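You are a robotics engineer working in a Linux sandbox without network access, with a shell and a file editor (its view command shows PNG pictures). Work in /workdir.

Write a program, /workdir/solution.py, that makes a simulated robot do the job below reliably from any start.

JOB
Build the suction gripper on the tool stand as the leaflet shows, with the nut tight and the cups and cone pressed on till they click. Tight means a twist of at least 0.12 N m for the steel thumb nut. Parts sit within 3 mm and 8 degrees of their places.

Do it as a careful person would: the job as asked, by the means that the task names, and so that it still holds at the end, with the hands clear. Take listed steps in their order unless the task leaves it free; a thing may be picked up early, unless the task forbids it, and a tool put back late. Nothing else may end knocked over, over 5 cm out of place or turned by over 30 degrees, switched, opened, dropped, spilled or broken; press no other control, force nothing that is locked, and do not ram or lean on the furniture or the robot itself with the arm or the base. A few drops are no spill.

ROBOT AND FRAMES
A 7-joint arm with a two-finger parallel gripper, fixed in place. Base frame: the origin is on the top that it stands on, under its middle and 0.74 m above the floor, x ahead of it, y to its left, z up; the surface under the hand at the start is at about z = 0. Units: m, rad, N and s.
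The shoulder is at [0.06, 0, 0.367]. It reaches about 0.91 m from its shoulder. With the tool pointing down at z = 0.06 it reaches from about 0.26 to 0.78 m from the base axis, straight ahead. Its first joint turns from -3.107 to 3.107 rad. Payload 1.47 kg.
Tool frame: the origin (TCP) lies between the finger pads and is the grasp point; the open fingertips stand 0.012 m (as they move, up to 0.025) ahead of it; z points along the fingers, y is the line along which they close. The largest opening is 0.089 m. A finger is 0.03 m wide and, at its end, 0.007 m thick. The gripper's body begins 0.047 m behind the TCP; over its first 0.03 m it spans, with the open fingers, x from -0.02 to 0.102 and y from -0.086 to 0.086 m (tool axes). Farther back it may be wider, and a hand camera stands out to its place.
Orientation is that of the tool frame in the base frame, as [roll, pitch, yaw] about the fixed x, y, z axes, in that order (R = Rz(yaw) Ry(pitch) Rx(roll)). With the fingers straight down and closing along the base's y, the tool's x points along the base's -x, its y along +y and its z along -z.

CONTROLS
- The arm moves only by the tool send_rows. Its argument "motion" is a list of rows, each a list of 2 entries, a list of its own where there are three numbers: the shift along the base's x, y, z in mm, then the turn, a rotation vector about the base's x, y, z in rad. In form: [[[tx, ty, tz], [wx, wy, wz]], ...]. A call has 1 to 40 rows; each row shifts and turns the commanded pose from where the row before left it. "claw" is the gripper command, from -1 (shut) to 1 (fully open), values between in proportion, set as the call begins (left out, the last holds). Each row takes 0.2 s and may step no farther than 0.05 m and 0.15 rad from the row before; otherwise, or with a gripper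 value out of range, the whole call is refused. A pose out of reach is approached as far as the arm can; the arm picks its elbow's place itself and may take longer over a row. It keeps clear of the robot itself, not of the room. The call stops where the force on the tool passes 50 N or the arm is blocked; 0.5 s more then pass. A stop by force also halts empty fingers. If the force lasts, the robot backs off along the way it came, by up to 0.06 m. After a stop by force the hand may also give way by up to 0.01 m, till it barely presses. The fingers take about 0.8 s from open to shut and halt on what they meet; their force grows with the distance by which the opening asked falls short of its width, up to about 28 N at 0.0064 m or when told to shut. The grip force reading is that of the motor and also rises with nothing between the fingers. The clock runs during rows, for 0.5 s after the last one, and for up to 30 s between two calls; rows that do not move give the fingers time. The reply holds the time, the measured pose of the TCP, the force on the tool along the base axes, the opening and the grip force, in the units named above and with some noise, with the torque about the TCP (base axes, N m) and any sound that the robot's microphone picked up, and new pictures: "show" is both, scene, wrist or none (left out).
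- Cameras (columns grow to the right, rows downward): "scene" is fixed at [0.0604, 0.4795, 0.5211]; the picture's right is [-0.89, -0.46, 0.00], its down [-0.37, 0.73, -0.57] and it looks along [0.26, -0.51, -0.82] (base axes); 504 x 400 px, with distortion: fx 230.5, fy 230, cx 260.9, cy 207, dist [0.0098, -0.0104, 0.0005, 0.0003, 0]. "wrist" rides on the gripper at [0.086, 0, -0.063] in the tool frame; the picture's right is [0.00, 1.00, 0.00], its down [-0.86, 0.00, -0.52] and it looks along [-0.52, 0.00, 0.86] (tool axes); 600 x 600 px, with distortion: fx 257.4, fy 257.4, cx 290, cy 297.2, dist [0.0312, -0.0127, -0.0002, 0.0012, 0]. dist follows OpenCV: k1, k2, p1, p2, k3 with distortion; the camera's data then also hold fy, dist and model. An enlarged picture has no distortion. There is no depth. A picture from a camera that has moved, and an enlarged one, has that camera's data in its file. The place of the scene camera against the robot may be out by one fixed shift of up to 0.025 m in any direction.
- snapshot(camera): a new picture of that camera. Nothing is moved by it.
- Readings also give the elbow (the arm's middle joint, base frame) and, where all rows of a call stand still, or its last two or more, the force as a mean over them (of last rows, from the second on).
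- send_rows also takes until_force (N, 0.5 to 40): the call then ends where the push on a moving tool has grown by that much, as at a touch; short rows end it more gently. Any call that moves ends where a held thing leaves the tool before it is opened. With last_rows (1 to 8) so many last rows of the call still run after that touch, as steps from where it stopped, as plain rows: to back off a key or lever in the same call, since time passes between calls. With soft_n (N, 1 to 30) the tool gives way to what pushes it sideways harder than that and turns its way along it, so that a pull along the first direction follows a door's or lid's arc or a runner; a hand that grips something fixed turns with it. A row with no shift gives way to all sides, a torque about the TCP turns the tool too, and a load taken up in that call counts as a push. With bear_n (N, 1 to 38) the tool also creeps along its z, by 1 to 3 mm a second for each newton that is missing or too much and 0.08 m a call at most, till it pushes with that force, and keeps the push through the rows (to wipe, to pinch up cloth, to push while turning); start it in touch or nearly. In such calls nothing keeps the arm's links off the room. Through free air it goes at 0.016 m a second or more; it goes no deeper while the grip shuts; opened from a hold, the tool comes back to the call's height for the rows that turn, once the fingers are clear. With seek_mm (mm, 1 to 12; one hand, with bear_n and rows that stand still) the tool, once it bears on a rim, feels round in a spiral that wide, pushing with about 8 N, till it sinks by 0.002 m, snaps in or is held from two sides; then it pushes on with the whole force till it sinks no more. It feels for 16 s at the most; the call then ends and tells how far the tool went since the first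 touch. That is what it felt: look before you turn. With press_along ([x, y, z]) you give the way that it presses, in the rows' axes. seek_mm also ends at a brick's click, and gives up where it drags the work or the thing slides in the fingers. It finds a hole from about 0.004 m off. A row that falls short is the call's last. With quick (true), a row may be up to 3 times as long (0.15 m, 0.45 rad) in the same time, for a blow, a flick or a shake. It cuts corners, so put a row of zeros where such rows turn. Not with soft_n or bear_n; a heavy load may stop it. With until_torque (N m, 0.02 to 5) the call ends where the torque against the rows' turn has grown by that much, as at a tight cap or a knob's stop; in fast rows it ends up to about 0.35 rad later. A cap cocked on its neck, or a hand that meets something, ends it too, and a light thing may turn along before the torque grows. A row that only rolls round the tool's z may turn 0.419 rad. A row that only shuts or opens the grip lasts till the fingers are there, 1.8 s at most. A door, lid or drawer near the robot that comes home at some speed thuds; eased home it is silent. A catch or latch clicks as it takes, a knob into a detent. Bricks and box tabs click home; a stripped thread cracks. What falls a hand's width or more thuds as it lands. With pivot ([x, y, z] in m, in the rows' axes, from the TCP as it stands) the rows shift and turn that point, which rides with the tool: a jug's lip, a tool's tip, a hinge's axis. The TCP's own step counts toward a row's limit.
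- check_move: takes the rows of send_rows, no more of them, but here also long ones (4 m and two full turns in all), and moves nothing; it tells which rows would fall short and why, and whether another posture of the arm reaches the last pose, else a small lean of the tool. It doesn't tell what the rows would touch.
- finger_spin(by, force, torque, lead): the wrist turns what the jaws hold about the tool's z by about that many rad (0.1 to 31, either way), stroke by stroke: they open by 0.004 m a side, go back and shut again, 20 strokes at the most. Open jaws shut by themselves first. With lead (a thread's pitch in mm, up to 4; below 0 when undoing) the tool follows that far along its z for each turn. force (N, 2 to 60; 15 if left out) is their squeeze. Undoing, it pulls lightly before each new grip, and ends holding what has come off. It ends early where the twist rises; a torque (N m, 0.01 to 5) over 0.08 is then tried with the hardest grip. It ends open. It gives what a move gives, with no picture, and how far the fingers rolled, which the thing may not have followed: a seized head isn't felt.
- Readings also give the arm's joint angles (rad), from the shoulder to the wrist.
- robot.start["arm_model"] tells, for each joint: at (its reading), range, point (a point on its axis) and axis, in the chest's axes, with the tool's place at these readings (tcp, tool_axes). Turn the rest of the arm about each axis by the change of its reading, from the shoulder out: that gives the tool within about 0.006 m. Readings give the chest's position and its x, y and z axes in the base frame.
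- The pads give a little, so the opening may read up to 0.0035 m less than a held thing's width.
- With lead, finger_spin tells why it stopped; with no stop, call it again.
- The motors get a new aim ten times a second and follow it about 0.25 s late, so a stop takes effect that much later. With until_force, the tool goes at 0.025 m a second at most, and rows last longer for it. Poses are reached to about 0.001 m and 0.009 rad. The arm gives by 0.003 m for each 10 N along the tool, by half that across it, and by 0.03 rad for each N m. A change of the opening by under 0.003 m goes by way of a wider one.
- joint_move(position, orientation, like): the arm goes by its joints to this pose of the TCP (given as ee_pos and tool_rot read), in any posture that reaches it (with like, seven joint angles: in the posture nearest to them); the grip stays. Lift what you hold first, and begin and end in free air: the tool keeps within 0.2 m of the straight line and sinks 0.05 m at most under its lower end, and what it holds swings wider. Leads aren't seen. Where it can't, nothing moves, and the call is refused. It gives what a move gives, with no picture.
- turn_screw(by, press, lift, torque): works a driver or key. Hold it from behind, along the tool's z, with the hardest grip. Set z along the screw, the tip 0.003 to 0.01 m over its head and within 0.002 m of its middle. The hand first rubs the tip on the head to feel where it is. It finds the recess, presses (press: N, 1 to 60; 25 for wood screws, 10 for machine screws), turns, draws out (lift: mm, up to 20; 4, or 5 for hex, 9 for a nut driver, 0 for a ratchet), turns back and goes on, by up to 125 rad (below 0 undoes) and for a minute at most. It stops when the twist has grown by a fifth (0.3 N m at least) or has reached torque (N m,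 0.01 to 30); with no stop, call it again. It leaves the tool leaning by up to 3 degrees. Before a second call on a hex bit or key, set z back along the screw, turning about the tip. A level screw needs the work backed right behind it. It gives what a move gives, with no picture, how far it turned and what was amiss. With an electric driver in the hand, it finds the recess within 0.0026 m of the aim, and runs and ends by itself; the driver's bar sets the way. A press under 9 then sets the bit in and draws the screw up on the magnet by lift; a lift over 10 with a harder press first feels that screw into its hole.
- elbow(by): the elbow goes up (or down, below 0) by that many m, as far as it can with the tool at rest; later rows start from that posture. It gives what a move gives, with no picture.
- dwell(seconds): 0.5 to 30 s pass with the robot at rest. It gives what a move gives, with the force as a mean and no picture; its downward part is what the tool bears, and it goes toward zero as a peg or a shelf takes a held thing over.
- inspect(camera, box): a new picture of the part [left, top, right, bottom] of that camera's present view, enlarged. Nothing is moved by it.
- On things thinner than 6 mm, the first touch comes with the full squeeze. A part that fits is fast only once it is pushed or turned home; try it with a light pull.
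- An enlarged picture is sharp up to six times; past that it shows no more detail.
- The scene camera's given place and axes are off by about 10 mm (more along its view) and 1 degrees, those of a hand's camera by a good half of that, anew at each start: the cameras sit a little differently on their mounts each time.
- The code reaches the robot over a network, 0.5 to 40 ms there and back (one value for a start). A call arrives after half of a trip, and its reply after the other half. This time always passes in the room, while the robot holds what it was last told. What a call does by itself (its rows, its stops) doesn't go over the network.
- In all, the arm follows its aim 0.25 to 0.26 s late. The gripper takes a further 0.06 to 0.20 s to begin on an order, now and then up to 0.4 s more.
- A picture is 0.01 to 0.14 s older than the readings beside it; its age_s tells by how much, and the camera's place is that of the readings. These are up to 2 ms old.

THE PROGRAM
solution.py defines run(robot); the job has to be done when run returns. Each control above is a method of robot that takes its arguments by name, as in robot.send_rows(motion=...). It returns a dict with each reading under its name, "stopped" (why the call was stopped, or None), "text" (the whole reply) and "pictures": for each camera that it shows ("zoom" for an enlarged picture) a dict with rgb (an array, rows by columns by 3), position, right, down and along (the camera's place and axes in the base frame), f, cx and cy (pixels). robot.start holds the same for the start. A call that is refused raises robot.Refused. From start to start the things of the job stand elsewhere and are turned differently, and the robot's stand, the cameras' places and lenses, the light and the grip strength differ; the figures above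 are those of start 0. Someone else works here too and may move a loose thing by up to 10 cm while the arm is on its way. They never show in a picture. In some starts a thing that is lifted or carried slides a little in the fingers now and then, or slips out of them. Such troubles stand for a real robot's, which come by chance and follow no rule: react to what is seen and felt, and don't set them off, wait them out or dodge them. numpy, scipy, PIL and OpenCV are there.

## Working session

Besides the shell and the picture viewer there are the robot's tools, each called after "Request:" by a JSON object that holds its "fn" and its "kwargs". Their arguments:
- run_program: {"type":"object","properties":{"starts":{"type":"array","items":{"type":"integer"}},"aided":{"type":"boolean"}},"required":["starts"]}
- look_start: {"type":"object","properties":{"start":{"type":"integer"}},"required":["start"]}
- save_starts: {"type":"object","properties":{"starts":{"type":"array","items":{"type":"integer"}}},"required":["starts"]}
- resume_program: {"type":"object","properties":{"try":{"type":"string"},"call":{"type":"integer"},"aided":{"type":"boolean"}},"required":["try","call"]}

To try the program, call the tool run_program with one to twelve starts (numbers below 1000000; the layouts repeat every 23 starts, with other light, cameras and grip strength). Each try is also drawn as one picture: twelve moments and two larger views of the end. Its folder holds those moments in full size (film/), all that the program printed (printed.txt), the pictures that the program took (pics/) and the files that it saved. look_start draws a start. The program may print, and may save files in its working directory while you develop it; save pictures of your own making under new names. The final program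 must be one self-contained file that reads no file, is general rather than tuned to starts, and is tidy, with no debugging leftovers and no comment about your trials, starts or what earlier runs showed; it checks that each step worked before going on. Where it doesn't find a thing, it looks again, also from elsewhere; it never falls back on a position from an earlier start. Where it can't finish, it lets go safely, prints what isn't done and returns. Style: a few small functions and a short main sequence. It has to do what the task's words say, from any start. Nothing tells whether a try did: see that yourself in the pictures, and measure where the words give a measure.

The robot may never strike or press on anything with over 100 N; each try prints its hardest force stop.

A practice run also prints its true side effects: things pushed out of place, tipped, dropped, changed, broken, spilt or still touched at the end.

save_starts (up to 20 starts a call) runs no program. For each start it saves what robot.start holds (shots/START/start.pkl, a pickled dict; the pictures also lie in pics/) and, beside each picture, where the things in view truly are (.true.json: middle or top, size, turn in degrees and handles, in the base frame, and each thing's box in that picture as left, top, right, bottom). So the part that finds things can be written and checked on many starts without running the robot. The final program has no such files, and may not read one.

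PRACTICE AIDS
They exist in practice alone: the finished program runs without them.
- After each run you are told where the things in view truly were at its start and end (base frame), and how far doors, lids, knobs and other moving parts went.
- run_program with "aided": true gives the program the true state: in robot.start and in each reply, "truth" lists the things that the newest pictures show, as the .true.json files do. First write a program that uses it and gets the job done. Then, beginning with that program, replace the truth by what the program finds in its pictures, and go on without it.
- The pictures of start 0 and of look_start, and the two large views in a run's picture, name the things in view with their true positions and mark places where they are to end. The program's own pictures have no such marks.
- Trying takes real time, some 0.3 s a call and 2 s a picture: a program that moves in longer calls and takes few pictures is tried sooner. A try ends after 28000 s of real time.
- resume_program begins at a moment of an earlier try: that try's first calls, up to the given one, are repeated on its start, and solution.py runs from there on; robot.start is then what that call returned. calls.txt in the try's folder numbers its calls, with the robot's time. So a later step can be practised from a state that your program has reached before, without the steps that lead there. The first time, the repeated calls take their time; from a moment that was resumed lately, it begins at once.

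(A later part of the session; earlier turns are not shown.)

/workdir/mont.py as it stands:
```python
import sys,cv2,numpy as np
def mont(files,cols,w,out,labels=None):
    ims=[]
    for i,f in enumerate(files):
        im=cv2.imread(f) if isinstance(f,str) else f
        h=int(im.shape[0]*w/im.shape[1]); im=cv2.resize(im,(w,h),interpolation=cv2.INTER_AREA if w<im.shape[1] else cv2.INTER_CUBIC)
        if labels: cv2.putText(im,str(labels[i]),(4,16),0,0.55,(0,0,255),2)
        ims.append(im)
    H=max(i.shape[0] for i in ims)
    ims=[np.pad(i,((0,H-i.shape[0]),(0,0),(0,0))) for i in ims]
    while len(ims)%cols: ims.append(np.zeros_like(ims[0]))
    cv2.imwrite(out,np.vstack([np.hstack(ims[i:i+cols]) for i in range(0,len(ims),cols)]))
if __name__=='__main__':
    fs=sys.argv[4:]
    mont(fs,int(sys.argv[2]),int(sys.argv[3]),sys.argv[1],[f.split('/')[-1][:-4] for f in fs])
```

```bash
cd /workdir && cat src/5_handle.py
```

```text
# ---------------------------------------------------------------- picking up and putting down

ALL_ROUND = range(0, 360, 10)
# Width, the directions (degrees) in which the fingers may close, height of the spot gripped, and how far the
# fingertips pass it (mm). The first grip of each kind is the one to fit it with.
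GRIPS = {
    "adapter": [(50, ALL_ROUND, 15, 9)],
    "cross": [(62, range(45, 360, 90), 7, 4.5)],
    "manifold": [(56, [a for a in ALL_ROUND if 20 <= a % 90 <= 70], 9, 6)],
    "nut": [(24, ALL_ROUND, 10, 5), (24, ALL_ROUND, 6, 2.5)],
    "bridge": [(12, (90, 270), 21, 6), (12, (90, 270), 16, 4), (42, (0, 180), 20, 4), (42, (0, 180), 16, 4)],
    "sleeve": [(16, ALL_ROUND, 20, 8)],
    "cup": [(27, ALL_ROUND, 23, 11), (26, ALL_ROUND, 17, 4)],
    "cone": [(16, ALL_ROUND, 11.5, 7.5)],
}


@dataclass
class Grasp:
    cost: float
    T: np.ndarray
    width: float
    way: np.ndarray = None

    @property
    def opening(self):
        return self.width + 0.011

    def away(self, distance):
        return pose(self.way * distance) @ self.T


def awkwardness(T):
    *_, sideways, outwards, spin = posture(T)
    if abs(spin) + abs(sideways) > 2.6 or forearm(T) is None:
        return np.inf
    return 2 * np.hypot(sideways, outwards) + abs(sideways) + 0.15 * abs(spin)


def grasps(part, for_fitting):
    """Ways to take hold of a part, the easiest first."""
    found = []
    for width, turns, height, depth in GRIPS[part.kind][:1 if for_fitting else None]:
        spot = apply(part.T, Z * height * MM)
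        for turn, pitch in itertools.product(turns, (0,) if for_fitting else (0, 15, 30, 40, 50, 60, -15, -30)):
            y = (part.T @ turned(Z, np.radians(turn)))[:3, 0]
            if abs(y[2]) > 0.3:
                continue
            T, z = pose(spot), (y * y[2] - Z) / norm(y * y[2] - Z)
            T[:3, :3] = np.c_[np.cross(y, z), y, z]
            T = T @ turned(Y, np.radians(pitch)) @ pose(-Z * fingertip(width * MM))
            cost = awkwardness(T) + 8 * abs(y[2])
            for aside, past in itertools.product((0, 4, -4, 8, -8, 12, -12)[:5 if for_fitting else 7], {depth, 2.5}):
                if cost < np.inf:
                    found.append(Grasp(cost + 0.06 * abs(aside) + 0.1 * (depth - past),
                                       T @ pose([aside * MM, 0, past * MM]), width * MM))
    return sorted(found, key=lambda grasp: grasp.cost)


def free_way(grasp, part, clutter, room):
    """A direction in which the open hand can come to this grasp, and leave with the part; or None."""
    if lowest(grasp.T, grasp.width) < 0.0018 or clutter.gap(grasp.T, grasp.opening) < room:
        return None
    if Clutter([part]).gap(grasp.T, grasp.opening) < MM:
        return None
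    held = Thing(part.kind, inv(grasp.T) @ part.T)
    for way in (Z, -grasp.T[:3, 2]):
        if all(clutter.gap(pose(way * d) @ grasp.T, grasp.opening, held) >= room for d in (0.015, 0.03, 0.045, 0.06)):
            return way
    return None


def righted(part, grasp):
    """The part's pose after turning it towards upright about the line between the pads."""
    angle = min(part.lean, np.pi / 2) if part.lean < 2.3 else 1.25
    y = grasp.T[:3, 1]
    if part.lean < 2.3:
        T = pose(turn=y * angle * np.sign(np.cross(part.T[:3, 2], Z) @ y)) @ part.T
        return pose(turn=swing(T[:3, 2], Z)) @ T if T[2, 2] > 0.95 else T
    return pose(turn=y * angle * (1 if grasp.T[2, 0] < 0.2 else -1)) @ part.T


class Hands:
    """Picks loose parts up, and sets them down elsewhere where they cannot be used as they lie."""

    def __init__(self, arm, table):
        self.arm, self.table = arm, table

    def options(self, part, for_fitting, extra=()):
        """Grasps that leave room for the hand, the roomy ones first."""
        clutter, candidates = self.table.clutter(part, extra=extra), grasps(part, for_fitting)
        for room in (0.004, 0.001):
            for grasp in [grasp for grasp in candidates if grasp.way is None]:
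                grasp.way = free_way(grasp, part, clutter, room)
                if grasp.way is not None:
                    yield grasp

    def pick(self, part, options):
        """Takes the part by the first grasp that the arm can reach; False if there is none."""
        tried = []
        for grasp in options:
            if not any(norm(turn_between(T, grasp.T)) < 0.15 for T in tried):
                if self.table.go(grasp.away(0.06), grasp.opening, [grasp.T]):
                    self.grip(part, grasp)
                    return True
                tried.append(grasp.T)
        return False

    def grip(self, part, grasp):
        arm, table = self.arm, self.table
        seen = refine([table.picture(part.middle, 1.2 * part.shape.radius)], part, (2, 2, 0, 0, 0, 2))
        note("  grip", part, seen, posture(grasp.T), grasp.way, apply(inv(grasp.T), part.middle), truth(part.kind, part.middle))  #D
        if seen.score < 0.55 * part.score or norm(seen.middle - part.middle) > 0.004:
            raise Trouble(f"the {part.kind} is no longer where it was")
        grasp.T, part.T = seen.T @ inv(part.T) @ grasp.T, seen.T
        arm.settle(grasp.away(0.022), MM)
        arm.move(grasp.away(0.001), step=0.005, until_force=6)
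        arm.settle(grasp.T, 0.7 * MM)
        arm.set_fingers(0)
        if abs(arm.width - grasp.width) > 0.004:
            arm.set_fingers(max(grasp.opening, arm.width + 0.009))
            arm.move(grasp.away(0.06), step=0.015)
            raise Trouble(f"the fingers missed the {part.kind}")
        held = Thing(part.kind, inv(arm.T) @ part.T, part.score)
        arm.held = Thing(part.kind, pose(-Y * held.middle[1]) @ held.T, part.score)
        table.parts.remove(part)
        arm.move(grasp.away(0.06), step=0.015)

    def free_spots(self, near):
        """Empty places in easy reach, the best first."""
        table = self.table
        spots = grid(SHOULDER, 0.62, 0.02)
        spots = spots[table.on_mat(spots, 0.07) & (span(spots) > 0.3)]
        spots = spots[norm(spots - table.fixed["stand"].T[:3, 3], axis=1) > 0.16]
        room = table.clutter().distance(spots + 0.01 * Z, 0.11)
        spots = spots[[k for k in np.argsort(0.1 * norm(spots - near, axis=1) - room) if room[k] > 0.045]]
        while len(spots):
            yield spots[0]
            spots = spots[norm(spots - spots[0], axis=1) > 0.07]

    def landings(self, held, T, spots, width):
        """Poses of the tool that set the held part down on one of the spots, leaning as at T."""
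        T = placed(T, np.zeros(3))
        T = pose(-apply(T, held.shape.middle) * [1, 1, 0] - apply(T, held.shape.corners)[:, 2].min() * Z) @ T
        drop = max(0.0004, 0.002 - lowest(T @ inv(held.T), width))
        if drop > (0.003 if held.kind == "bridge" and T[2, 2] > 0.9 else 0.008):
            return
        clutter = self.table.clutter()
        for spot in spots:
            x = (T @ inv(held.T))[:3, 0]
            for spin in (0, 0.5, -0.5, 1, -1):
                part = Thing(held.kind, pose(spot + drop * Z, Z * (bearing(spot) - np.arctan2(x[1], x[0]) + spin)) @ T)
                grasp = Grasp(drop, part.T @ inv(held.T), width)
                if clutter.distance(part.skin).min() > 0.015:
                    grasp.way = free_way(grasp, part, clutter, 0.005)
                    if grasp.way is not None:
                        yield grasp

    def put_down(self, T, spots):
        arm, table = self.arm, self.table
        held, width = arm.held, arm.width
        for landing in self.landings(held, T, spots, width):
            if table.go(landing.away(0.05), then=[landing.T]):
                wanted = Thing(held.kind, landing.T @ held.T)
                seen = self.see_held(table.picture(apply(arm.T, held.middle), 1.3 * held.shape.radius))
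                landing = next(self.landings(seen, T, [wanted.middle * [1, 1, 0]], width), landing)
                note("  put down", wanted, posture(landing.T), landing.cost)  #D
                arm.settle(landing.away(0.008), MM)
                with suppress(Trouble):
                    arm.move(landing.T, step=0.002, until_force=4)
                    arm.settle(landing.T, 0.6 * MM)
                arm.let_go()
                table.parts.append(wanted)
                arm.move(landing.away(0.06), step=0.015)
                return wanted
        raise Trouble(f"there is no room to put the {held.kind} down")

    def see_held(self, view):
        """Renews the held part's pose in the fingers from a view of it."""
        arm, held = self.arm, self.arm.held
        view.hide([])
        axes, expected = arm.T[:3, :3], Thing(held.kind, arm.T @ held.T)
        firm = refine([view], expected, (2, 2, 0.3, 0.1, 0.3, 2), axes)
        shifts = grid((0, 0), 0.016, 0.002)[:, [0, 2, 1]] @ axes.T
        rough = []
        for pitch in np.arange(-0.6, 0.61, 0.1):
            T = pose(expected.middle, axes[:, 1] * pitch) @ pose(-expected.middle) @ expected.T
            scores = match([view], held.shape, T, shifts, 1.2 * MM)
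            rough.append(Thing(held.kind, pose(shifts[scores.argmax()]) @ T, scores.max()))
        slid = best_first(refine([view], guess, (5, 2, 5, 0.3, 10, 2), axes) for guess in [firm, *best_first(rough)[:4]])[0]
        seen = slid if slid.score > firm.score + 0.07 else firm
        note("    held", expected, firm, slid, "SLID" * (seen is slid), truth(held.kind, expected.middle))  #D
        arm.held = Thing(held.kind, inv(arm.T) @ seen.T, seen.score)
        return arm.held

    def relocate(self, part):
        """Moves a part to a free place, more upright if that can be done. Returns it there, or None."""
        spots = list(itertools.islice(self.free_spots(part.middle), 6))
        for turn in (righted, lambda part, grasp: part.T):
            def can_land(grasp):
                held = Thing(part.kind, inv(grasp.T) @ part.T)
                return any(self.landings(held, turn(part, grasp), spots, grasp.width))
            if self.pick(part, filter(can_land, self.options(part, False))):
                return self.put_down(turn(part, Grasp(0, part.T @ inv(self.arm.held.T), 0)), spots)
        return None

    def locate(self, kind, near):
        """A fresh close look at a loose part of that kind."""
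        table = self.table
        for spin in (None, None, None, 0.8, None, -0.8, None):
            if spin is not None and not table.loose(kind):
                table.survey(spin)
            for part in sorted(table.loose(kind), key=lambda p: p.lean + norm(p.middle - near))[:1]:
                found = [p for p in table.study(part.middle) if p.kind == kind]
                if found:
                    return min(found, key=lambda p: norm(p.middle - part.middle))
                table.look_around(part.middle)
        raise Trouble(f"no {kind} was found")

    def fetch(self, kind):
        """Ends with an upright part of that kind held from straight above."""
        near = self.table.fixed["stand"].middle
        for _ in range(8):
            part = self.locate(kind, near)
            if part.lean < 0.25 and self.pick(part, self.options(part, True)):
                return
            near = self.make_way(part).middle
        raise Trouble(f"the {kind} could not be brought upright")

    def make_way(self, part):
        """Relocates the part or, failing that, a neighbour that may be in the way."""
        for other in sorted(self.table.parts, key=lambda p: norm(p.middle - part.middle))[:4]:
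            if norm(other.middle - part.middle) < 0.15:
                for fresh in [part] if other is part else self.table.study(other.middle, 0.015):
                    moved = self.relocate(fresh)
                    if moved:
                        return moved if other is part else part
        raise Trouble(f"the {part.kind} cannot be reached")
```

```bash
cd /workdir && cat src/6_job.py src/debug.py dev.py ed.py
```

```text
# ---------------------------------------------------------------- the assembly

@dataclass(eq=False)
class Step:
    """A part's seat (mm from the stand's axis and foot), where it first meets it, and the push (N) it may get."""
    kind: str
    height: float
    entry: float
    push: float
    radius: float = 0
    side: int = 0

    @property
    def T(self):
        return turned(Z, self.side * np.pi / 2) @ pose([self.radius * MM, 0, self.height * MM])


# The build only rests on the stand's peg, so the ends of the cross bear very little.
STEPS = [Step("adapter", 34, 45, 7), Step("cross", 56, 78, 7), Step("manifold", 66, 78, 7), Step("nut", 79, 105, 4),
         *[Step("bridge", 68, 79, 5, 36, side) for side in (0, 2, 1, 3)],
         *[Step("sleeve", 66, 106, 1.2, 79, side) for side in (0, 2, 1, 3)],
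         *[Step("cup", 94, 106, 1.2, 79, side) for side in (0, 2, 1, 3)],
         Step("cone", 94.5, 105, 7)]
THREAD_START, THREAD_PITCH, NUT_TORQUE = 87, 1.25, 0.2


def assembled(steps):
    return Shape(*[(colour, apply(step.T, points)) for step in steps for colour, points in SHAPES[step.kind].pieces])


def twin(T, like, folds):
    """Of the poses that are the same as T by symmetry, the one turned most like the other."""
    R = inv(T) @ like
    yaw = np.arctan2(R[1, 0] - R[0, 1], R[0, 0] + R[1, 1])
    return T @ turned(Z, yaw - (wrap(yaw, 2 * np.pi / folds) if folds else 0))


class Fitter:
    """Puts the parts on the stand, one by one."""

    def __init__(self, arm, table):
        self.arm, self.table, self.hands, self.done = arm, table, Hands(arm, table), []

    @property
    def base(self):
        return self.table.fixed.get("build", self.table.fixed["stand"])

    def clear_stand(self):
        """Moves away the parts that the finished build would keep the hand from."""
        SHAPES["finished"] = assembled(STEPS)
        finished = Thing("finished", self.base.T)

        def covered(part):
            distance = norm((part.middle - finished.middle)[:2])
            return part.kind not in ("adapter", "cross") and distance < 0.15 and (
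                distance < 0.085 or part.lean > 0.25 or not any(self.hands.options(part, True, [finished])))
        for _ in range(12):
            parts = sorted(filter(covered, self.table.parts), key=lambda p: -norm(p.middle - finished.middle))
            if not parts:
                return
            note("CLEAR", parts)  #D
            self.persist(lambda: self.hands.make_way(self.hands.locate(parts[0].kind, parts[0].middle)), tries=1)

    def hover(self, step):
        """Carries the held part to just over its seat."""
        arm, seat = self.arm, self.base.T @ step.T
        for spin in (0, 0.8, -0.8, 1.6, -1.6):
            like = tool_pose(bearing(seat[:3, 3]), 0, 0, spin=spin) @ arm.held.T
            T = twin(seat, like, arm.held.shape.folds) @ inv(arm.held.T)
            if self.table.go(raised(T, (max(step.entry + 30, 132) - step.height) * MM), then=[T]):
                arm.move(raised(T, (step.entry + 14 - step.height) * MM), step=0.015)
                return
        raise Trouble(f"the {step.kind}'s seat cannot be reached")

    def line_up(self, step):
        """The tool's pose that seats the held part, from one view of both the part and the build."""
        arm, base = self.arm, self.base
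        view = self.table.picture((apply(arm.T, arm.held.middle) + base.middle) / 2, 0.085)
        held = self.hands.see_held(view)
        part = Thing(held.kind, arm.T @ held.T)
        seen = refine([self.table.masked(view, extra=part.solids)], base, (2, 2, 0.3, 0, 0, 1.5))
        note("    base", base, seen, truth("cross", base.middle))  #D
        if seen.score > 0.3:
            base.T = raised(seen.T, -seen.T[2, 3])
        return twin((seen if seen.score > 0.3 else base).T @ step.T, part.T, held.shape.folds) @ inv(held.T)

    def feel_down(self, step, seated, goal):
        """Lowers the part in small steps, giving way sideways, till it bears. Returns its height (mm)."""
        arm, stalls, clicks = self.arm, 0, self.arm.clicks
        for _ in range(45):
            height = step.height + (arm.T[2, 3] - seated[2, 3]) / MM
            bears = arm.force[2] > step.push
            stalls += bears
            note("      %.1f" % height, (arm.T - seated)[:2, 3] / MM, arm.force)  #D
            if height < goal - 1.5 or bears and height < goal + 1.5 or stalls > 5 or arm.clicks > clicks:
                break
            sideways = arm.force * [1, 1, 0]
            shift = sideways / max(norm(sideways), 0.5 * step.push) * 0.4 * (norm(sideways) > 0.6)
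            shift[2] = 0.4 if bears else -1.2 if height > step.entry - 4 or arm.force[2] > step.push / 2 else -3
            arm.move(pose(shift * MM) @ arm.aim, rest=3)
        return height

    def insert(self, step):
        """Slides the held part on and lets go of it."""
        goal = {"nut": THREAD_START, "sleeve": step.height + 8, "cup": step.height + 5}.get(step.kind, step.height)
        enough = step.entry - 5 if step.kind in ("sleeve", "cup") else goal + 2
        self.hover(step)
        for _ in range(4):
            for above in (6, 2):
                seated = self.line_up(step)
                self.arm.settle(raised(seated, (step.entry + above - step.height) * MM), above * 0.25 * MM)
            self.arm.move(self.arm.aim, rest=3)
            if self.feel_down(step, seated, goal) < enough:
                self.arm.let_go()
                return
            self.arm.move(raised(seated, (step.entry + 6 - step.height) * MM), step=0.003)
        raise Trouble(f"the {step.kind} does not go on")

    def over(self, point, width):
        """The upright pose of the tool, spun as it is, that has the fingertips at the point."""
        T = pose(turn=swing(self.arm.aim[:3, 2], -Z)) @ self.arm.aim
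        return placed(T, point + Z * fingertip(width))

    def tighten(self):
        """Spins the nut down its thread till the twist rises."""
        arm = self.arm
        arm.settle(self.over(apply(self.base.T, Z * (THREAD_START + 5) * MM), 0.024))
        for _ in range(6):
            stop = arm.call("finger_spin", by=31, lead=THREAD_PITCH, torque=NUT_TORQUE)
            note("    spin", arm.T[:3, 3], stop)  #D
            if stop:
                break
        if "torque asked for" not in (stop or ""):
            raise Trouble("the nut did not get tight")

    def press(self, step):
        """Pushes on top of a part with the shut fingertips till it clicks."""
        arm, clicks = self.arm, self.arm.clicks
        top = self.over(apply(self.base.T @ step.T, Z * SHAPES[step.kind].corners[:, 2].max()), 0)
        arm.move(raised(arm.aim, max(0, top[2, 3] + 0.015 - arm.aim[2, 3])), raised(top, 0.015), step=0.01)
        arm.set_fingers(0)
        for most in (step.push + 2.5, step.push + 4):
            arm.settle(raised(top, 0.003))
            while arm.clicks == clicks and arm.force[2] < most and arm.aim[2, 3] > top[2, 3] - 0.012:
                arm.move(raised(arm.aim, -MM), rest=2)
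                note("      press %.1f" % ((arm.T - top)[2, 3] / MM), arm.force)  #D
            if arm.clicks > clicks:
                arm.move(raised(top, 0.003), step=0.002)
                return
        raise Trouble(f"the {step.kind} did not click")

    def check(self, steps):
        """Those of the steps whose parts are not seen in their places."""
        table, base = self.table, self.base
        views = [table.look(apply(base.T, Z * 0.08), 0.105, 0.26, spin) for spin in table.sides()]
        SHAPES["trial"] = assembled(dict.fromkeys(self.done + steps))
        seen, amiss = refine(views, Thing("trial", base.T), (2, 2, 1, 0, 0, 2)), []
        for step in steps:
            due = Thing(step.kind, seen.T @ step.T)
            part = refine(views, due, (3, 3, 3, 3, 3, 3))
            note("  check", seen, due, part, truth(step.kind, due.middle))  #D
            if part.score < 0.35 or norm(part.middle - due.middle) > 0.0025 or part.lean > 0.1:
                amiss.append(step)
        if not amiss:
            SHAPES["build"], table.fixed["build"] = SHAPES["trial"], Thing("build", raised(seen.T, -seen.T[2, 3]))
        return amiss

    def install(self, step):
        note("STEP", step)  #D
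        arm = self.arm
        self.hands.fetch(step.kind)
        clicks = arm.clicks
        self.insert(step)
        if step.kind == "nut":
            self.tighten()
        if step.kind in ("cup", "cone") and arm.clicks == clicks:
            self.press(step)
        arm.move(raised(arm.aim, 0.05), step=0.012)
        if self.check([step]):
            raise Trouble(f"the {step.kind} is not in its place")
        self.done.append(step)
        self.table.wanted[step.kind] -= 1

    def back_off(self):
        """Gets the hand clear and empty."""
        arm = self.arm
        with suppress(Trouble):
            arm.move(pose(-0.05 * arm.aim[:3, 2]) @ arm.aim, step=0.012)
            if arm.held:
                self.hands.put_down(arm.T @ arm.held.T, self.hands.free_spots(arm.T[:3, 3]))

    def persist(self, action, tries=5):
        for _ in range(tries):
            try:
                action()
                return True
            except Trouble as trouble:
                print("Setback:", trouble)
                note("SETBACK", trouble)  #D
                self.back_off()
        return False


def run(robot):
    arm = Arm(robot)
    table = Table(arm)
    fitter = Fitter(arm, table)
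    table.overview()
    table.survey()
    fitter.clear_stand()
    for step in STEPS:
        if not fitter.persist(lambda: fitter.install(step), 3):
            break
    arm.move(raised(arm.aim, 0.1))
    note("DONE", len(fitter.done))  #D


# ---- development hooks
import pickle, time, traceback
np.set_printoptions(precision=4, suppress=True, linewidth=200, legacy='1.25')
_LOG = open('log.txt', 'w'); _PICS = open('views.pkl', 'wb'); _S = dict(n=0, truth=[], t0=time.time(), all={})
def note(*a): print(*a, file=_LOG, flush=True)
def keep(view, reply, table):
    _S['n'] += 1; _S['truth'] = reply.get('truth', []); p = dict(reply['pictures']['zoom']); p['rgb'] = cv2.imencode('.png', p['rgb'])[1]
    a = table.arm
    pickle.dump(dict(n=_S['n'], pic=p, gains=table.gains, mount=table.mount, T=a.T, width=a.width, truth=_S['truth'], mat=table.mat, held=a.held and (a.held.kind, a.held.T),
                     fixed={k: t.T for k, t in table.fixed.items()}, parts=[(t.kind, t.T) for t in table.parts], wanted=dict(table.wanted)), _PICS); _PICS.flush()
    note('   [pic %d t=%.0f real=%.0f q=%s]' % (_S['n'], a.reply['clock'], time.time() - _S['t0'], np.round(a.reply['joint angles'], 1).tolist()))
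def truth(kind, p):
    c = [t for t in _S['truth'] if t['name'].endswith(kind)]
    if not c: return None
    t = min(c, key=lambda t: norm(t['centre'] - p)); return (t['centre'], t['yaw'], t['tilt'])
Thing.__repr__ = lambda t: '%s(%.1f %.1f %.1f y%.1f l%.1f s%.2f)' % (t.kind, *(t.middle * 1000), np.degrees(np.arctan2(t.T[1, 0], t.T[0, 0])), np.degrees(t.lean), t.score)
_run = run
def run(robot):
    try: _run(robot)
    except Exception: note(traceback.format_exc()); raise
    note('END real %.0f' % (time.time() - _S['t0']))
import glob,pickle,time,sys,json
for f in sorted(glob.glob('/workdir/src/[1-9]*.py')): exec(compile(open(f).read(),f,'exec'))
from mont import mont
np.set_printoptions(precision=4,suppress=True,linewidth=180)
def overlay(v,things,label=True,k=1,flip=False):
    im=cv2.resize(np.uint8(v.rgb[...,::-1]*(0.6+0.4*v.clear[...,None])),None,fx=k,fy=k)
    for t in things:
        if not v.shows(t.skin).any(): continue
        p,uv,n,c=v.outline(t.shape,t.T,200)
        for u in uv: cv2.circle(im,tuple(np.int32(((u+.5)*k-.5)*16)),10,(255,0,255),-1,cv2.LINE_AA,4)
        if label: cv2.putText(im,'%s%d %.2f'%(t.kind[:3],round(np.degrees(t.lean)),t.score),tuple(np.int32(v.pixels(t.middle)*k+[8,-12])),0,.45,(0,255,255),1,cv2.LINE_AA)
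    return im
def note(*a): print(*a)
def keep(*a): pass
def truth(*a): pass
np.set_printoptions(legacy='1.25')
Thing.__repr__ = lambda t: '%s(%.1f %.1f %.1f y%.1f l%.1f s%.2f)' % (t.kind, *(t.middle * 1000), np.degrees(np.arctan2(t.T[1, 0], t.T[0, 0])), np.degrees(t.lean), t.score)
def rundir(s): return sorted(glob.glob(f'/workdir/runs/*_start{s}'))[-1] if isinstance(s,int) else glob.glob(f'/workdir/runs/{s}*')[0]
def records(s):
    f=open(rundir(s)+'/views.pkl','rb'); R={}
    while True:
        try: r=pickle.load(f); R[r['n']]=r
        except Exception: return R
def table_of(r):
    t=Table.__new__(Table); t.fixed={k:Thing(k,T) for k,T in r['fixed'].items() if k in SHAPES}; t.parts=[Thing(*p) for p in r['parts']]; t.mat=r['mat']; t.wanted=r['wanted']; t.mount=r['mount']; return t
def view_of(r,mount=None):
    p=dict(r['pic']); p['rgb']=cv2.imdecode(p['rgb'],1); v=View(p,r['gains'],r['mount'] if mount is None else mount); v.hand=hand_in_view(r['T'],r['width']); return table_of(r).masked(v,'robot','leaflet','build')
def crop(v,things,c,r,w=330,label=False):
    u=v.pixels(c); h=r*v.scale(c); k=w/2/h
    im=cv2.warpAffine(np.uint8(v.rgb[...,::-1]*(0.7+0.3*v.clear[...,None])),np.array([[k,0,w/2-u[0]*k],[0,k,w/2-u[1]*k]]),(w,w),flags=cv2.INTER_CUBIC)
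    for t in things:
        for q in v.outline(t.shape,t.T,200+10*len(t.shape.pieces))[1]: cv2.circle(im,tuple(np.int32(((q-u)*k+w/2)*16)),10,(255,0,255),-1,cv2.LINE_AA,4)
    return im[::-1,::-1].copy()
def sub(f,*pairs):
    import glob
    f=glob.glob(f'/workdir/src/{f}*')[0]; s=open(f).read()
    for a,b in zip(pairs[::2],pairs[1::2]):
        assert s.count(a)==1,(f,s.count(a),a)
        s=s.replace(a,b)
    open(f,'w').write(s)
```

```bash
cd /workdir && ls runs | tail -8 && for s in 3 1 5 17; do echo == $s; grep -E "check|STEP|SETBACK|SLID|CLEAR|END|elbow" runs/016_start$s/log.txt | cut -c1-330; done
```

```text
012_start3
013_start3
014_start1
015_start1
016_start1
016_start17
016_start3
016_start5
== 3
   elbow 0.05990613217619724 [0.695, -0.304, 0.777, 2.094, 0.222, 1.276, -0.187]
   elbow -0.07123975934143825 [0.225, -0.665, -0.328, 2.505, -0.213, 1.283, -1.642]
CLEAR [cup(255.0 11.8 14.5 y-6.7 l0.0 s0.74), cup(407.5 80.2 14.7 y1.2 l0.0 s0.70), bridge(446.7 -4.6 13.0 y162.2 l0.0 s0.87)]
CLEAR [cup(407.5 80.2 14.7 y1.2 l0.0 s0.70), bridge(446.7 -4.6 13.0 y162.2 l0.0 s0.87)]
CLEAR [bridge(446.7 -4.6 13.0 y162.2 l0.0 s0.87)]
STEP Step(kind='adapter', height=34, entry=45, push=7, radius=0, side=0)
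  check trial(359.1 -12.0 69.5 y45.2 l0.0 s0.66) adapter(359.1 -12.0 69.5 y45.2 l0.0 s0.00) adapter(359.1 -12.0 69.6 y45.3 l0.3 s0.67) ([0.359, -0.012, 0.07], 135.0, 0)
STEP Step(kind='cross', height=56, entry=78, push=7, radius=0, side=0)
  check trial(358.8 -12.2 70.5 y45.4 l0.0 s0.78) cross(358.8 -12.2 81.5 y45.4 l0.0 s0.00) cross(358.8 -12.3 81.7 y45.4 l0.2 s0.79) ([0.358, -0.013, 0.081], 45.0, 0)
STEP Step(kind='manifold', height=66, entry=78, push=7, radius=0, side=0)
  check trial(359.4 -12.3 70.7 y45.6 l0.0 s0.29) manifold(359.4 -12.3 73.2 y45.6 l0.0 s0.00) manifold(359.7 -12.5 73.1 y45.8 l2.8 s0.24) ([0.359, -0.013, 0.073], -45.0, 0)
SETBACK the manifold is not in its place
STEP Step(kind='manifold', height=66, entry=78, push=7, radius=0, side=0)
   elbow 0.04071436188380885 [0.187, -0.609, 0.202, 2.395, 0.108, 1.548, -0.848]
   elbow -0.29535231447156474 [-0.613, -1.716, -0.229, 2.613, -0.604, 2.084, 1.794]
SETBACK no manifold was found
STEP Step(kind='manifold', height=66, entry=78, push=7, radius=0, side=0)
SETBACK no manifold was found
END real 663
== 1
   elbow 0.04635201357331259 [1.049, -0.319, 0.459, 2.18, 0.119, 1.452, -0.119]
   elbow -0.04073332588054309 [-0.784, -0.496, -0.269, 2.407, -0.131, 1.216, -1.716]
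CLEAR [bridge(326.7 -183.2 13.1 y131.8 l0.0 s0.90), cup(204.6 -154.7 14.8 y3.3 l0.0 s0.65), sleeve(221.2 -176.6 7.9 y6.4 l90.0 s0.89)]
CLEAR [cup(204.6 -154.7 14.8 y3.3 l0.0 s0.65), sleeve(221.2 -176.6 7.9 y6.4 l90.0 s0.89)]
CLEAR [sleeve(219.2 -181.2 7.8 y-173.6 l90.3 s0.79)]
CLEAR [sleeve(219.2 -181.2 7.8 y-173.6 l90.3 s0.79)]
CLEAR [sleeve(219.2 -181.2 7.8 y-173.6 l90.3 s0.79)]
   elbow 0.04305972927422884 [-1.1, 0.333, -0.365, 2.496, 0.368, 0.346, -0.274]
CLEAR [sleeve(219.2 -181.2 7.8 y-173.6 l90.3 s0.79)]
CLEAR [sleeve(219.2 -181.2 7.8 y-173.6 l90.3 s0.79)]
SETBACK the fingers missed the sleeve
CLEAR [sleeve(219.2 -181.2 7.8 y-173.6 l90.3 s0.79)]
   elbow 0.03836749300072123 [-0.806, 0.51, -0.298, 1.948, 0.22, 0.714, 0.721]
CLEAR [sleeve(219.2 -181.2 7.8 y-173.6 l90.3 s0.79)]
CLEAR [sleeve(219.2 -181.2 7.8 y-173.6 l90.3 s0.79)]
CLEAR [sleeve(219.2 -181.2 7.8 y-173.6 l90.3 s0.79)]
   elbow 0.053803589446661346 [-1.005, 0.351, -0.454, 2.473, 0.422, 0.387, -0.312]
CLEAR [sleeve(219.2 -181.2 7.8 y-173.6 l90.3 s0.79)]
STEP Step(kind='adapter', height=34, entry=45, push=7, radius=0, side=0)
  check trial(244.9 -262.7 68.1 y-1.3 l0.0 s0.59) adapter(244.9 -262.7 68.1 y-1.3 l0.0 s0.00) adapter(244.8 -262.6 67.7 y-2.1 l0.1 s0.59) ([0.245, -0.262, 0.07], 179.0, 0)
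STEP Step(kind='cross', height=56, entry=78, push=7, radius=0, side=0)
  check trial(245.0 -262.7 70.8 y-1.2 l0.0 s0.77) cross(245.0 -262.7 81.8 y-1.2 l0.0 s0.00) cross(245.2 -262.8 82.0 y-1.2 l0.4 s0.78) ([0.245, -0.262, 0.081], 89.0, 0)
STEP Step(kind='manifold', height=66, entry=78, push=7, radius=0, side=0)
  check trial(245.1 -262.7 70.3 y-1.2 l0.0 s0.22) manifold(245.1 -262.7 72.8 y-1.2 l0.0 s0.00) manifold(245.1 -262.5 73.1 y-1.5 l0.4 s0.23) ([0.245, -0.262, 0.073], 89.0, 0)
SETBACK the manifold is not in its place
STEP Step(kind='manifold', height=66, entry=78, push=7, radius=0, side=0)
   elbow -0.014315114856021471 [-1.874, -1.063, -0.028, 2.655, -0.035, 1.497, -0.653]
   elbow 0.0643360407565199 [-0.682, -0.394, 0.552, 2.211, 0.216, 1.279, -0.942]
   elbow 0.06174782446921669 [-0.775, -0.309, 0.709, 2.114, 0.211, 1.276, 0.571]
   elbow 0.02730012531154531 [0.663, -0.323, 0.293, 2.194, 0.065, 1.454, 0.667]
SETBACK no manifold was found
STEP Step(kind='manifold', height=66, entry=78, push=7, radius=0, side=0)
   elbow -0.03175933958115341 [1.367, -0.545, -2.742, 1.278, -0.251, 1.115, -0.637]
   elbow 0.06431304638524815 [2.457, 0.393, -2.59, 2.21, 0.215, 1.281, -0.951]
   elbow -0.01359035751754451 [1.466, -0.52, -2.981, 1.278, -0.084, 1.101, 0.815]
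   elbow 0.07452603485056815 [2.569, 0.311, -2.178, 2.054, 0.211, 1.473, 0.545]
   elbow 0.05986588533705757 [0.332, 0.305, -0.723, 2.382, 0.386, 0.56, 0.579]
SETBACK no manifold was found
END real 904
== 5
   elbow 0.05666796593651399 [0.147, -0.538, 0.318, 2.363, 0.134, 1.497, -0.159]
   elbow -0.05035780012789913 [0.148, -0.599, -0.258, 2.475, -0.154, 1.251, -1.693]
CLEAR [sleeve(211.2 -29.0 12.2 y-16.4 l0.0 s0.81), bridge(435.2 115.5 13.0 y131.5 l0.0 s0.80), cup(305.8 -120.1 14.8 y5.2 l0.0 s0.66), cup(273.3 -80.1 14.6 y-4.9 l180.0 s0.67), cup(407.8 -84.3 14.9 y6.1 l0.0 s0.78)]
    held sleeve(538.6 21.7 64.1 y12.4 l0.0 s0.00) sleeve(537.8 23.8 64.8 y12.7 l0.1 s0.48) sleeve(540.1 23.9 65.9 y12.5 l0.8 s0.60) SLID ([0.539, 0.022, 0.065], -128.0, 1)
CLEAR [bridge(435.2 115.5 13.0 y131.5 l0.0 s0.80), cup(305.8 -120.1 14.8 y5.2 l0.0 s0.66), cup(273.3 -80.1 14.6 y-4.9 l180.0 s0.67), cup(407.8 -84.3 14.9 y6.1 l0.0 s0.78)]
CLEAR [cup(305.8 -120.1 14.8 y5.2 l0.0 s0.66), cup(273.3 -80.1 14.6 y-4.9 l180.0 s0.67), cup(407.8 -84.3 14.9 y6.1 l0.0 s0.78)]
   elbow -0.07352509933940762 [-0.368, 0.438, 0.55, 2.354, -0.525, 0.468, 0.38]
    held cup(480.6 100.1 66.1 y43.3 l0.1 s0.00) cup(480.5 100.8 66.2 y43.4 l0.1 s0.44) cup(481.6 101.1 67.6 y43.3 l1.2 s0.52) SLID ([0.481, 0.099, 0.066], -61.0, 4)
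CLEAR [cup(270.0 -78.9 14.3 y-1.7 l179.6 s0.70), cup(407.8 -84.3 14.9 y6.1 l0.0 s0.78)]
   elbow -0.04037221955401761 [0.967, 0.344, 0.356, 2.461, -0.333, 0.374, 0.239]
CLEAR [cup(270.0 -78.9 14.3 y-1.7 l179.6 s0.70)]
CLEAR [cup(270.0 -78.9 14.3 y-1.7 l179.6 s0.70)]
CLEAR [cup(270.0 -78.9 14.3 y-1.7 l179.6 s0.70)]
CLEAR [cup(270.0 -78.9 14.3 y-1.7 l179.6 s0.70)]
    held cup(560.5 -61.4 65.4 y-17.0 l0.3 s0.00) cup(559.5 -60.0 65.5 y-17.0 l0.3 s0.44) cup(560.8 -60.1 67.0 y-17.0 l0.2 s0.52) SLID ([0.56, -0.062, 0.065], -85.0, 2)
CLEAR [cup(270.0 -78.9 14.3 y-1.7 l179.6 s0.70)]
CLEAR [cup(270.0 -78.9 14.3 y-1.7 l179.6 s0.70)]
    held cup(559.3 -59.3 63.3 y-17.0 l0.1 s0.00) cup(556.7 -58.4 63.3 y-16.9 l0.1 s0.29) cup(554.2 -57.2 65.4 y-18.7 l32.0 s0.45) SLID ([0.559, -0.06, 0.066], -85.0, 5)
CLEAR [cup(270.0 -78.9 14.3 y-1.7 l179.6 s0.70)]
SETBACK the part slipped out of the fingers
CLEAR [cup(270.0 -78.9 14.3 y-1.7 l179.6 s0.70)]
   elbow -0.05820897257399098 [0.791, 0.283, 0.621, 2.623, -0.529, 0.318, 0.382]
STEP Step(kind='adapter', height=34, entry=45, push=7, radius=0, side=0)
    held adapter(359.8 -10.5 94.7 y45.4 l0.3 s0.00) adapter(359.8 -8.7 94.9 y45.3 l0.3 s0.49) adapter(360.2 -8.7 96.2 y45.3 l1.6 s0.60) SLID ([0.36, -0.011, 0.095], 135.0, 0)
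  check trial(358.7 -11.6 68.9 y46.0 l0.0 s0.50) adapter(358.7 -11.6 68.9 y46.0 l0.0 s0.00) adapter(358.8 -11.7 69.6 y46.3 l0.3 s0.52) ([0.359, -0.012, 0.07], 136.0, 0)
STEP Step(kind='cross', height=56, entry=78, push=7, radius=0, side=0)
   elbow 0.06642676565279945 [-0.674, -0.447, 0.543, 2.67, 0.297, 0.876, 0.567]
  check trial(358.2 -11.4 70.9 y46.1 l0.0 s0.76) cross(358.2 -11.4 81.9 y46.1 l0.0 s0.00) cross(358.2 -11.4 81.9 y46.2 l0.2 s0.76) ([0.358, -0.012, 0.081], -45.0, 0)
STEP Step(kind='manifold', height=66, entry=78, push=7, radius=0, side=0)
   elbow 0.0401204372338421 [-0.494, -0.398, 0.368, 2.665, 0.188, 0.862, 0.658]
  check trial(358.2 -11.6 70.6 y46.2 l0.0 s0.27) manifold(358.2 -11.6 73.1 y46.2 l0.0 s0.00) manifold(358.0 -11.7 73.2 y46.8 l2.4 s0.26) ([0.358, -0.012, 0.073], 136.0, 0)
SETBACK the manifold is not in its place
STEP Step(kind='manifold', height=66, entry=78, push=7, radius=0, side=0)
   elbow -0.2867751858658932 [-0.707, -1.702, -0.414, 2.763, -0.73, 1.871, 1.213]
SETBACK no manifold was found
STEP Step(kind='manifold', height=66, entry=78, push=7, radius=0, side=0)
   elbow -0.2652941892579718 [-0.67, -1.644, -0.361, 2.791, -0.668, 1.82, 0.201]
   elbow -0.0658558294245483 [0.511, -0.363, -0.614, 2.169, -0.211, 1.283, -0.564]
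   elbow -0.29195500839573224 [-0.656, -1.73, -0.419, 2.761, -0.75, 1.916, 1.253]
SETBACK no manifold was found
END real 1021
== 17
CLEAR [sleeve(361.0 -269.8 12.5 y-5.6 l0.0 s0.91), bridge(234.6 -220.0 13.4 y167.7 l0.0 s0.84), cup(158.5 -310.0 14.7 y6.2 l0.0 s0.69), cup(287.2 -286.2 24.8 y2.4 l0.0 s0.67)]
    held sleeve(139.7 -438.9 62.4 y-29.3 l0.2 s0.00) sleeve(139.4 -438.5 62.4 y-29.0 l0.1 s0.53) sleeve(138.2 -435.1 59.0 y-28.6 l8.2 s0.65) SLID ([0.14, -0.438, 0.062], -7.0, 0)
CLEAR [bridge(234.6 -220.0 13.4 y167.7 l0.0 s0.84), cup(158.5 -310.0 14.7 y6.2 l0.0 s0.69), cup(287.2 -286.2 24.8 y2.4 l0.0 s0.67)]
CLEAR [cup(158.5 -310.0 14.7 y6.2 l0.0 s0.69), cup(287.2 -286.2 24.8 y2.4 l0.0 s0.67)]
CLEAR [cup(287.2 -286.2 24.8 y2.4 l0.0 s0.67)]
    held cup(298.3 -540.0 64.6 y-65.7 l0.1 s0.00) cup(298.1 -539.3 64.8 y-65.6 l0.1 s0.56) cup(298.7 -540.2 66.0 y-65.7 l0.4 s0.63) SLID ([0.298, -0.539, 0.065], -179.0, 2)
STEP Step(kind='adapter', height=34, entry=45, push=7, radius=0, side=0)
    held adapter(246.9 -312.3 94.1 y-0.0 l0.1 s0.00) adapter(247.0 -312.2 94.5 y-0.8 l0.1 s0.64) adapter(247.1 -312.7 95.6 y-0.4 l1.1 s0.72) SLID ([0.247, -0.312, 0.094], -180.0, 0)
  check trial(245.9 -312.2 68.6 y-0.2 l0.0 s0.64) adapter(245.9 -312.2 68.6 y-0.2 l0.0 s0.00) adapter(246.0 -312.2 68.5 y0.0 l0.2 s0.64) ([0.245, -0.312, 0.07], -180.0, 0)
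STEP Step(kind='cross', height=56, entry=78, push=7, radius=0, side=0)
  check trial(245.9 -312.1 71.0 y-0.3 l0.0 s0.81) cross(245.9 -312.1 82.0 y-0.3 l0.0 s0.00) cross(246.0 -312.1 82.0 y-0.3 l0.2 s0.82) ([0.245, -0.312, 0.081], 90.0, 0)
STEP Step(kind='manifold', height=66, entry=78, push=7, radius=0, side=0)
  check trial(245.4 -312.0 70.7 y-0.4 l0.0 s0.30) manifold(245.4 -312.0 73.2 y-0.4 l0.0 s0.00) manifold(245.2 -312.0 73.6 y-0.5 l0.5 s0.24) ([0.245, -0.312, 0.073], 90.0, 0)
SETBACK the manifold is not in its place
STEP Step(kind='manifold', height=66, entry=78, push=7, radius=0, side=0)
   elbow -0.053781764398854404 [-2.028, -0.836, -0.19, 2.635, -0.209, 1.093, -0.539]
   elbow 0.047573629898404565 [-0.548, -0.365, 0.443, 2.208, 0.166, 1.271, -0.894]
   elbow -0.05671618175015317 [-1.332, 0.421, 0.513, 2.157, -0.34, 0.637, -0.63]
   elbow 0.05334625822046214 [-0.96, -0.363, 0.569, 2.936, 0.3, 0.796, -1.054]
   elbow 0.03545389976020157 [-0.92, -0.34, 0.363, 2.939, 0.152, 0.78, 0.721]
SETBACK no manifold was found
STEP Step(kind='manifold', height=66, entry=78, push=7, radius=0, side=0)
   elbow -0.0675481531557031 [-1.969, -0.848, -0.236, 2.637, -0.257, 1.103, -0.504]
   elbow 0.048749235408605804 [-0.209, -0.278, 0.641, 2.117, 0.155, 1.45, -0.895]
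   elbow 0.010424280678331451 [-0.59, -0.335, 0.14, 2.948, 0.091, 0.778, -0.906]
SETBACK no manifold was found
END real 652
```

```bash
cd /workdir && for s in 3 1 5 17; do grep -E "calibrated" runs/016_start$s/log.txt | cut -c1-330; done; sed -n '/STEP Step(kind=.adapter/,/STEP Step(kind=.manifold/p' runs/016_start5/log.txt | cut -c1-300
```

```text
calibrated stand(359.2 -11.4 22.5 y45.7 l0.0 s0.00) [-5.4862 -4.4307 -7.9713] [ 5.2582 13.086  -7.8767] [0.89, 0.86, 0.86, 0.84, 0.89]
calibrated stand(244.6 -263.0 22.5 y-0.3 l0.0 s0.00) [  0.3773   5.0463 -10.9229] [-2.9681  0.2089  3.9332] [0.88, 0.8, 0.82, 0.86, 0.89]
calibrated stand(358.8 -11.3 22.5 y45.7 l0.0 s0.00) [1.5264 4.4726 4.0315] [ 1.403  11.302  -0.7417] [0.83, 0.77, 0.85, 0.75, 0.82]
calibrated stand(245.5 -312.5 22.5 y-0.3 l0.0 s0.00) [-8.1593  3.0865 -3.6816] [-6.0187 -2.7067 10.8826] [0.8, 0.8, 0.69, 0.87, 0.83]
STEP Step(kind='adapter', height=34, entry=45, push=7, radius=0, side=0)
   [pic 69 t=596 real=475 q=[-0.3, 0.2, 0.1, 2.3, -0.0, 0.6, -0.8]]
   [pic 70 t=601 real=481 q=[-0.2, 0.2, -0.1, 2.3, 0.0, 0.6, 0.8]]
  study [ 0.482  -0.101   0.0351] [adapter(482.6 -100.9 35.3 y24.8 l0.4 s0.69), nut(468.2 -91.1 10.8 y-128.7 l90.9 s0.32), nut(497.3 -89.4 11.1 y-62.9 l92.4 s0.31), nut(465.8 -105.4 11.3 y-72.6 l90.3 s0.30), nut(491.2 -118.1 10.2 y-141.1 l92.5 s0.29), nut(476.4 -88.6 10.1 y3.7 l0.7 s0.22), nut(468.3
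     -> [adapter(482.6 -101.0 35.4 y24.8 l0.0 s0.68)]
   [pic 71 t=605 real=488 q=[-0.3, 0.4, 0.0, 2.4, -0.0, 0.4, 0.1]]
  grip adapter(482.6 -101.0 35.4 y24.8 l0.0 s0.68) adapter(482.8 -100.6 35.4 y24.9 l0.0 s0.65) [-0.2345  0.4345  0.0287 -0.     -0.     -0.0305] [0. 0. 1.] [ 0.      0.     -0.0067] ([0.482, -0.102, 0.036], 114.0, 0)
   [pic 72 t=619 real=512 q=[-0.2, 0.1, 0.1, 2.8, -0.1, 0.2, -0.1]]
    held adapter(359.8 -10.5 94.7 y45.4 l0.3 s0.00) adapter(359.8 -8.7 94.9 y45.3 l0.3 s0.49) adapter(360.2 -8.7 96.2 y45.3 l1.6 s0.60) SLID ([0.36, -0.011, 0.095], 135.0, 0)
    base stand(358.8 -11.3 22.5 y45.7 l0.0 s0.00) stand(359.4 -10.8 22.8 y45.6 l0.0 s0.76) ([0.562, -0.256, 0.025], -36.0, 0)
   [pic 73 t=621 real=518 q=[-0.2, 0.1, 0.1, 2.8, -0.1, 0.2, -0.1]]
    held adapter(359.8 -10.6 88.2 y45.7 l0.2 s0.00) adapter(360.1 -10.6 88.0 y45.7 l0.2 s0.57) adapter(359.9 -10.6 87.9 y45.8 l0.4 s0.57)  ([0.36, -0.013, 0.087], 136.0, 1)
    base stand(359.4 -10.8 22.5 y45.6 l0.0 s0.00) stand(359.5 -10.8 22.7 y45.7 l0.0 s0.72) ([0.562, -0.256, 0.025], -36.0, 0)
      46.8 [ 0.0045 -0.3072] [-0.13  0.06 -1.55]
      45.6 [ 0.0045 -0.3072] [ 0.05  0.04 -1.35]
      45.4 [ 0.9045 -0.6072] [ 0.05  0.09 -1.39]
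      43.7 [ 0.9045 -0.0072] [-0.07  0.12 -1.71]
      42.2 [ 0.5045 -0.0072] [ 0.36  0.06 -1.52]
      40.5 [ 0.9045 -0.1072] [ 0.05 -0.18 -1.72]
      37.5 [0.7045 0.4928] [ 1.11 -2.07 -1.21]
      35.2 [0.7045 0.3928] [-0.11 -0.72  1.27]
      34.9 [0.6045 0.3928] [-2.65 -0.16  8.76]
   [pic 74 t=642 real=551 q=[-0.0, -0.4, 0.1, 2.7, 0.0, 0.9, -0.8]]
   [pic 75 t=646 real=557 q=[-0.4, -0.4, 0.3, 2.7, 0.1, 0.9, 0.7]]
  check trial(358.7 -11.6 68.9 y46.0 l0.0 s0.50) adapter(358.7 -11.6 68.9 y46.0 l0.0 s0.00) adapter(358.8 -11.7 69.6 y46.3 l0.3 s0.52) ([0.359, -0.012, 0.07], 136.0, 0)
STEP Step(kind='cross', height=56, entry=78, push=7, radius=0, side=0)
   [pic 76 t=649 real=562 q=[-0.6, 0.5, 0.1, 1.7, -0.0, 0.9, 0.9]]
   [pic 77 t=653 real=568 q=[-0.8, 0.6, 0.4, 1.7, -0.3, 1.0, -0.7]]
  study [ 0.5609 -0.2541  0.0255] [cross(561.8 -255.0 26.2 y55.1 l0.3 s0.75), nut(590.8 -217.4 15.2 y-93.3 l93.0 s0.37), nut(529.9 -297.8 10.3 y-117.3 l89.5 s0.33), nut(563.3 -256.1 13.3 y-123.7 l88.5 s0.31), nut(515.8 -223.2 7.1 y-1.6 l1.0 s0.30), nut(591.3 -211.6 10.3 y-99.1 l92.7 s0.29), nut(588.
     -> [cross(561.7 -255.0 25.9 y55.1 l0.0 s0.75)]
   [pic 78 t=657 real=575 q=[-0.8, 0.7, 0.3, 1.8, -0.3, 0.7, -0.4]]
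  grip cross(561.7 -255.0 25.9 y55.1 l0.0 s0.75) cross(562.2 -253.9 25.9 y55.0 l0.0 s0.72) [-0.4702  0.5628  0.0241  0.     -0.      0.646 ] [0. 0. 1.] [ 0.      0.     -0.0019] ([0.562, -0.256, 0.025], -36.0, 0)
   [pic 79 t=673 real=599 q=[-0.6, -0.1, 0.6, 2.9, 0.1, 0.3, -0.1]]
    held cross(359.3 -11.1 117.6 y46.3 l0.1 s0.00) cross(359.9 -9.7 118.1 y46.4 l0.2 s0.50) cross(360.4 -9.6 118.7 y46.4 l0.2 s0.52)  ([0.359, -0.011, 0.117], -44.0, 0)
    base build(358.7 -11.6 69.5 y46.0 l0.0 s0.00) build(359.8 -10.8 69.5 y46.0 l0.0 s0.22) ([0.359, -0.011, 0.117], -44.0, 0)
   [pic 80 t=674 real=602 q=[-0.7, -0.0, 0.6, 2.9, -0.0, 0.3, -0.0]]
    held cross(359.8 -11.4 110.5 y45.9 l0.2 s0.00) cross(360.1 -10.9 110.5 y45.9 l0.2 s0.51) cross(360.1 -10.9 110.5 y45.9 l0.3 s0.51)  ([0.359, -0.013, 0.109], -45.0, 0)
    base build(358.7 -11.6 69.5 y46.0 l0.0 s0.00) build(359.7 -10.4 69.5 y46.0 l0.0 s0.16) ([0.359, -0.013, 0.109], -45.0, 0)
      80.1 [-0.1239  0.2588] [ 0.29  0.29 -2.57]
      78.3 [-0.5239 -0.0412] [ 0.35  0.12 -2.5 ]
      78.0 [-0.3239  0.0588] [ 0.28  0.79 -1.55]
      77.2 [0.5761 0.4588] [1.25 2.23 0.92]
      75.2 [-0.4239  0.9588] [ 1.06  0.58 -1.77]
      73.5 [-0.1239  0.9588] [ 1.21  0.41 -2.27]
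      70.0 [-0.2239  1.0588] [ 1.45  0.37 -2.07]
      66.9 [-0.2239  0.8588] [ 2.48  2.42 -1.45]
      63.8 [-0.1239  0.8588] [ 1.91  2.25 -1.92]
      60.6 [0.1761 1.1588] [ 1.28  0.82 -2.2 ]
      58.6 [0.4761 1.0588] [ 1.43  1.   -2.24]
      57.2 [0.6761 0.9588] [-3.68  0.32 11.3 ]
   [pic 81 t=700 real=649 q=[-0.4, -0.4, 0.4, 2.7, 0.2, 0.9, -1.0]]
   elbow 0.06642676565279945 [-0.674, -0.447, 0.543, 2.67, 0.297, 0.876, 0.567]
   [pic 82 t=705 real=655 q=[-0.7, -0.4, 0.5, 2.7, 0.3, 0.9, 0.6]]
  check trial(358.2 -11.4 70.9 y46.1 l0.0 s0.76) cross(358.2 -11.4 81.9 y46.1 l0.0 s0.00) cross(358.2 -11.4 81.9 y46.2 l0.2 s0.76) ([0.358, -0.012, 0.081], -45.0, 0)
STEP Step(kind='manifold', height=66, entry=78, push=7, radius=0, side=0)
```

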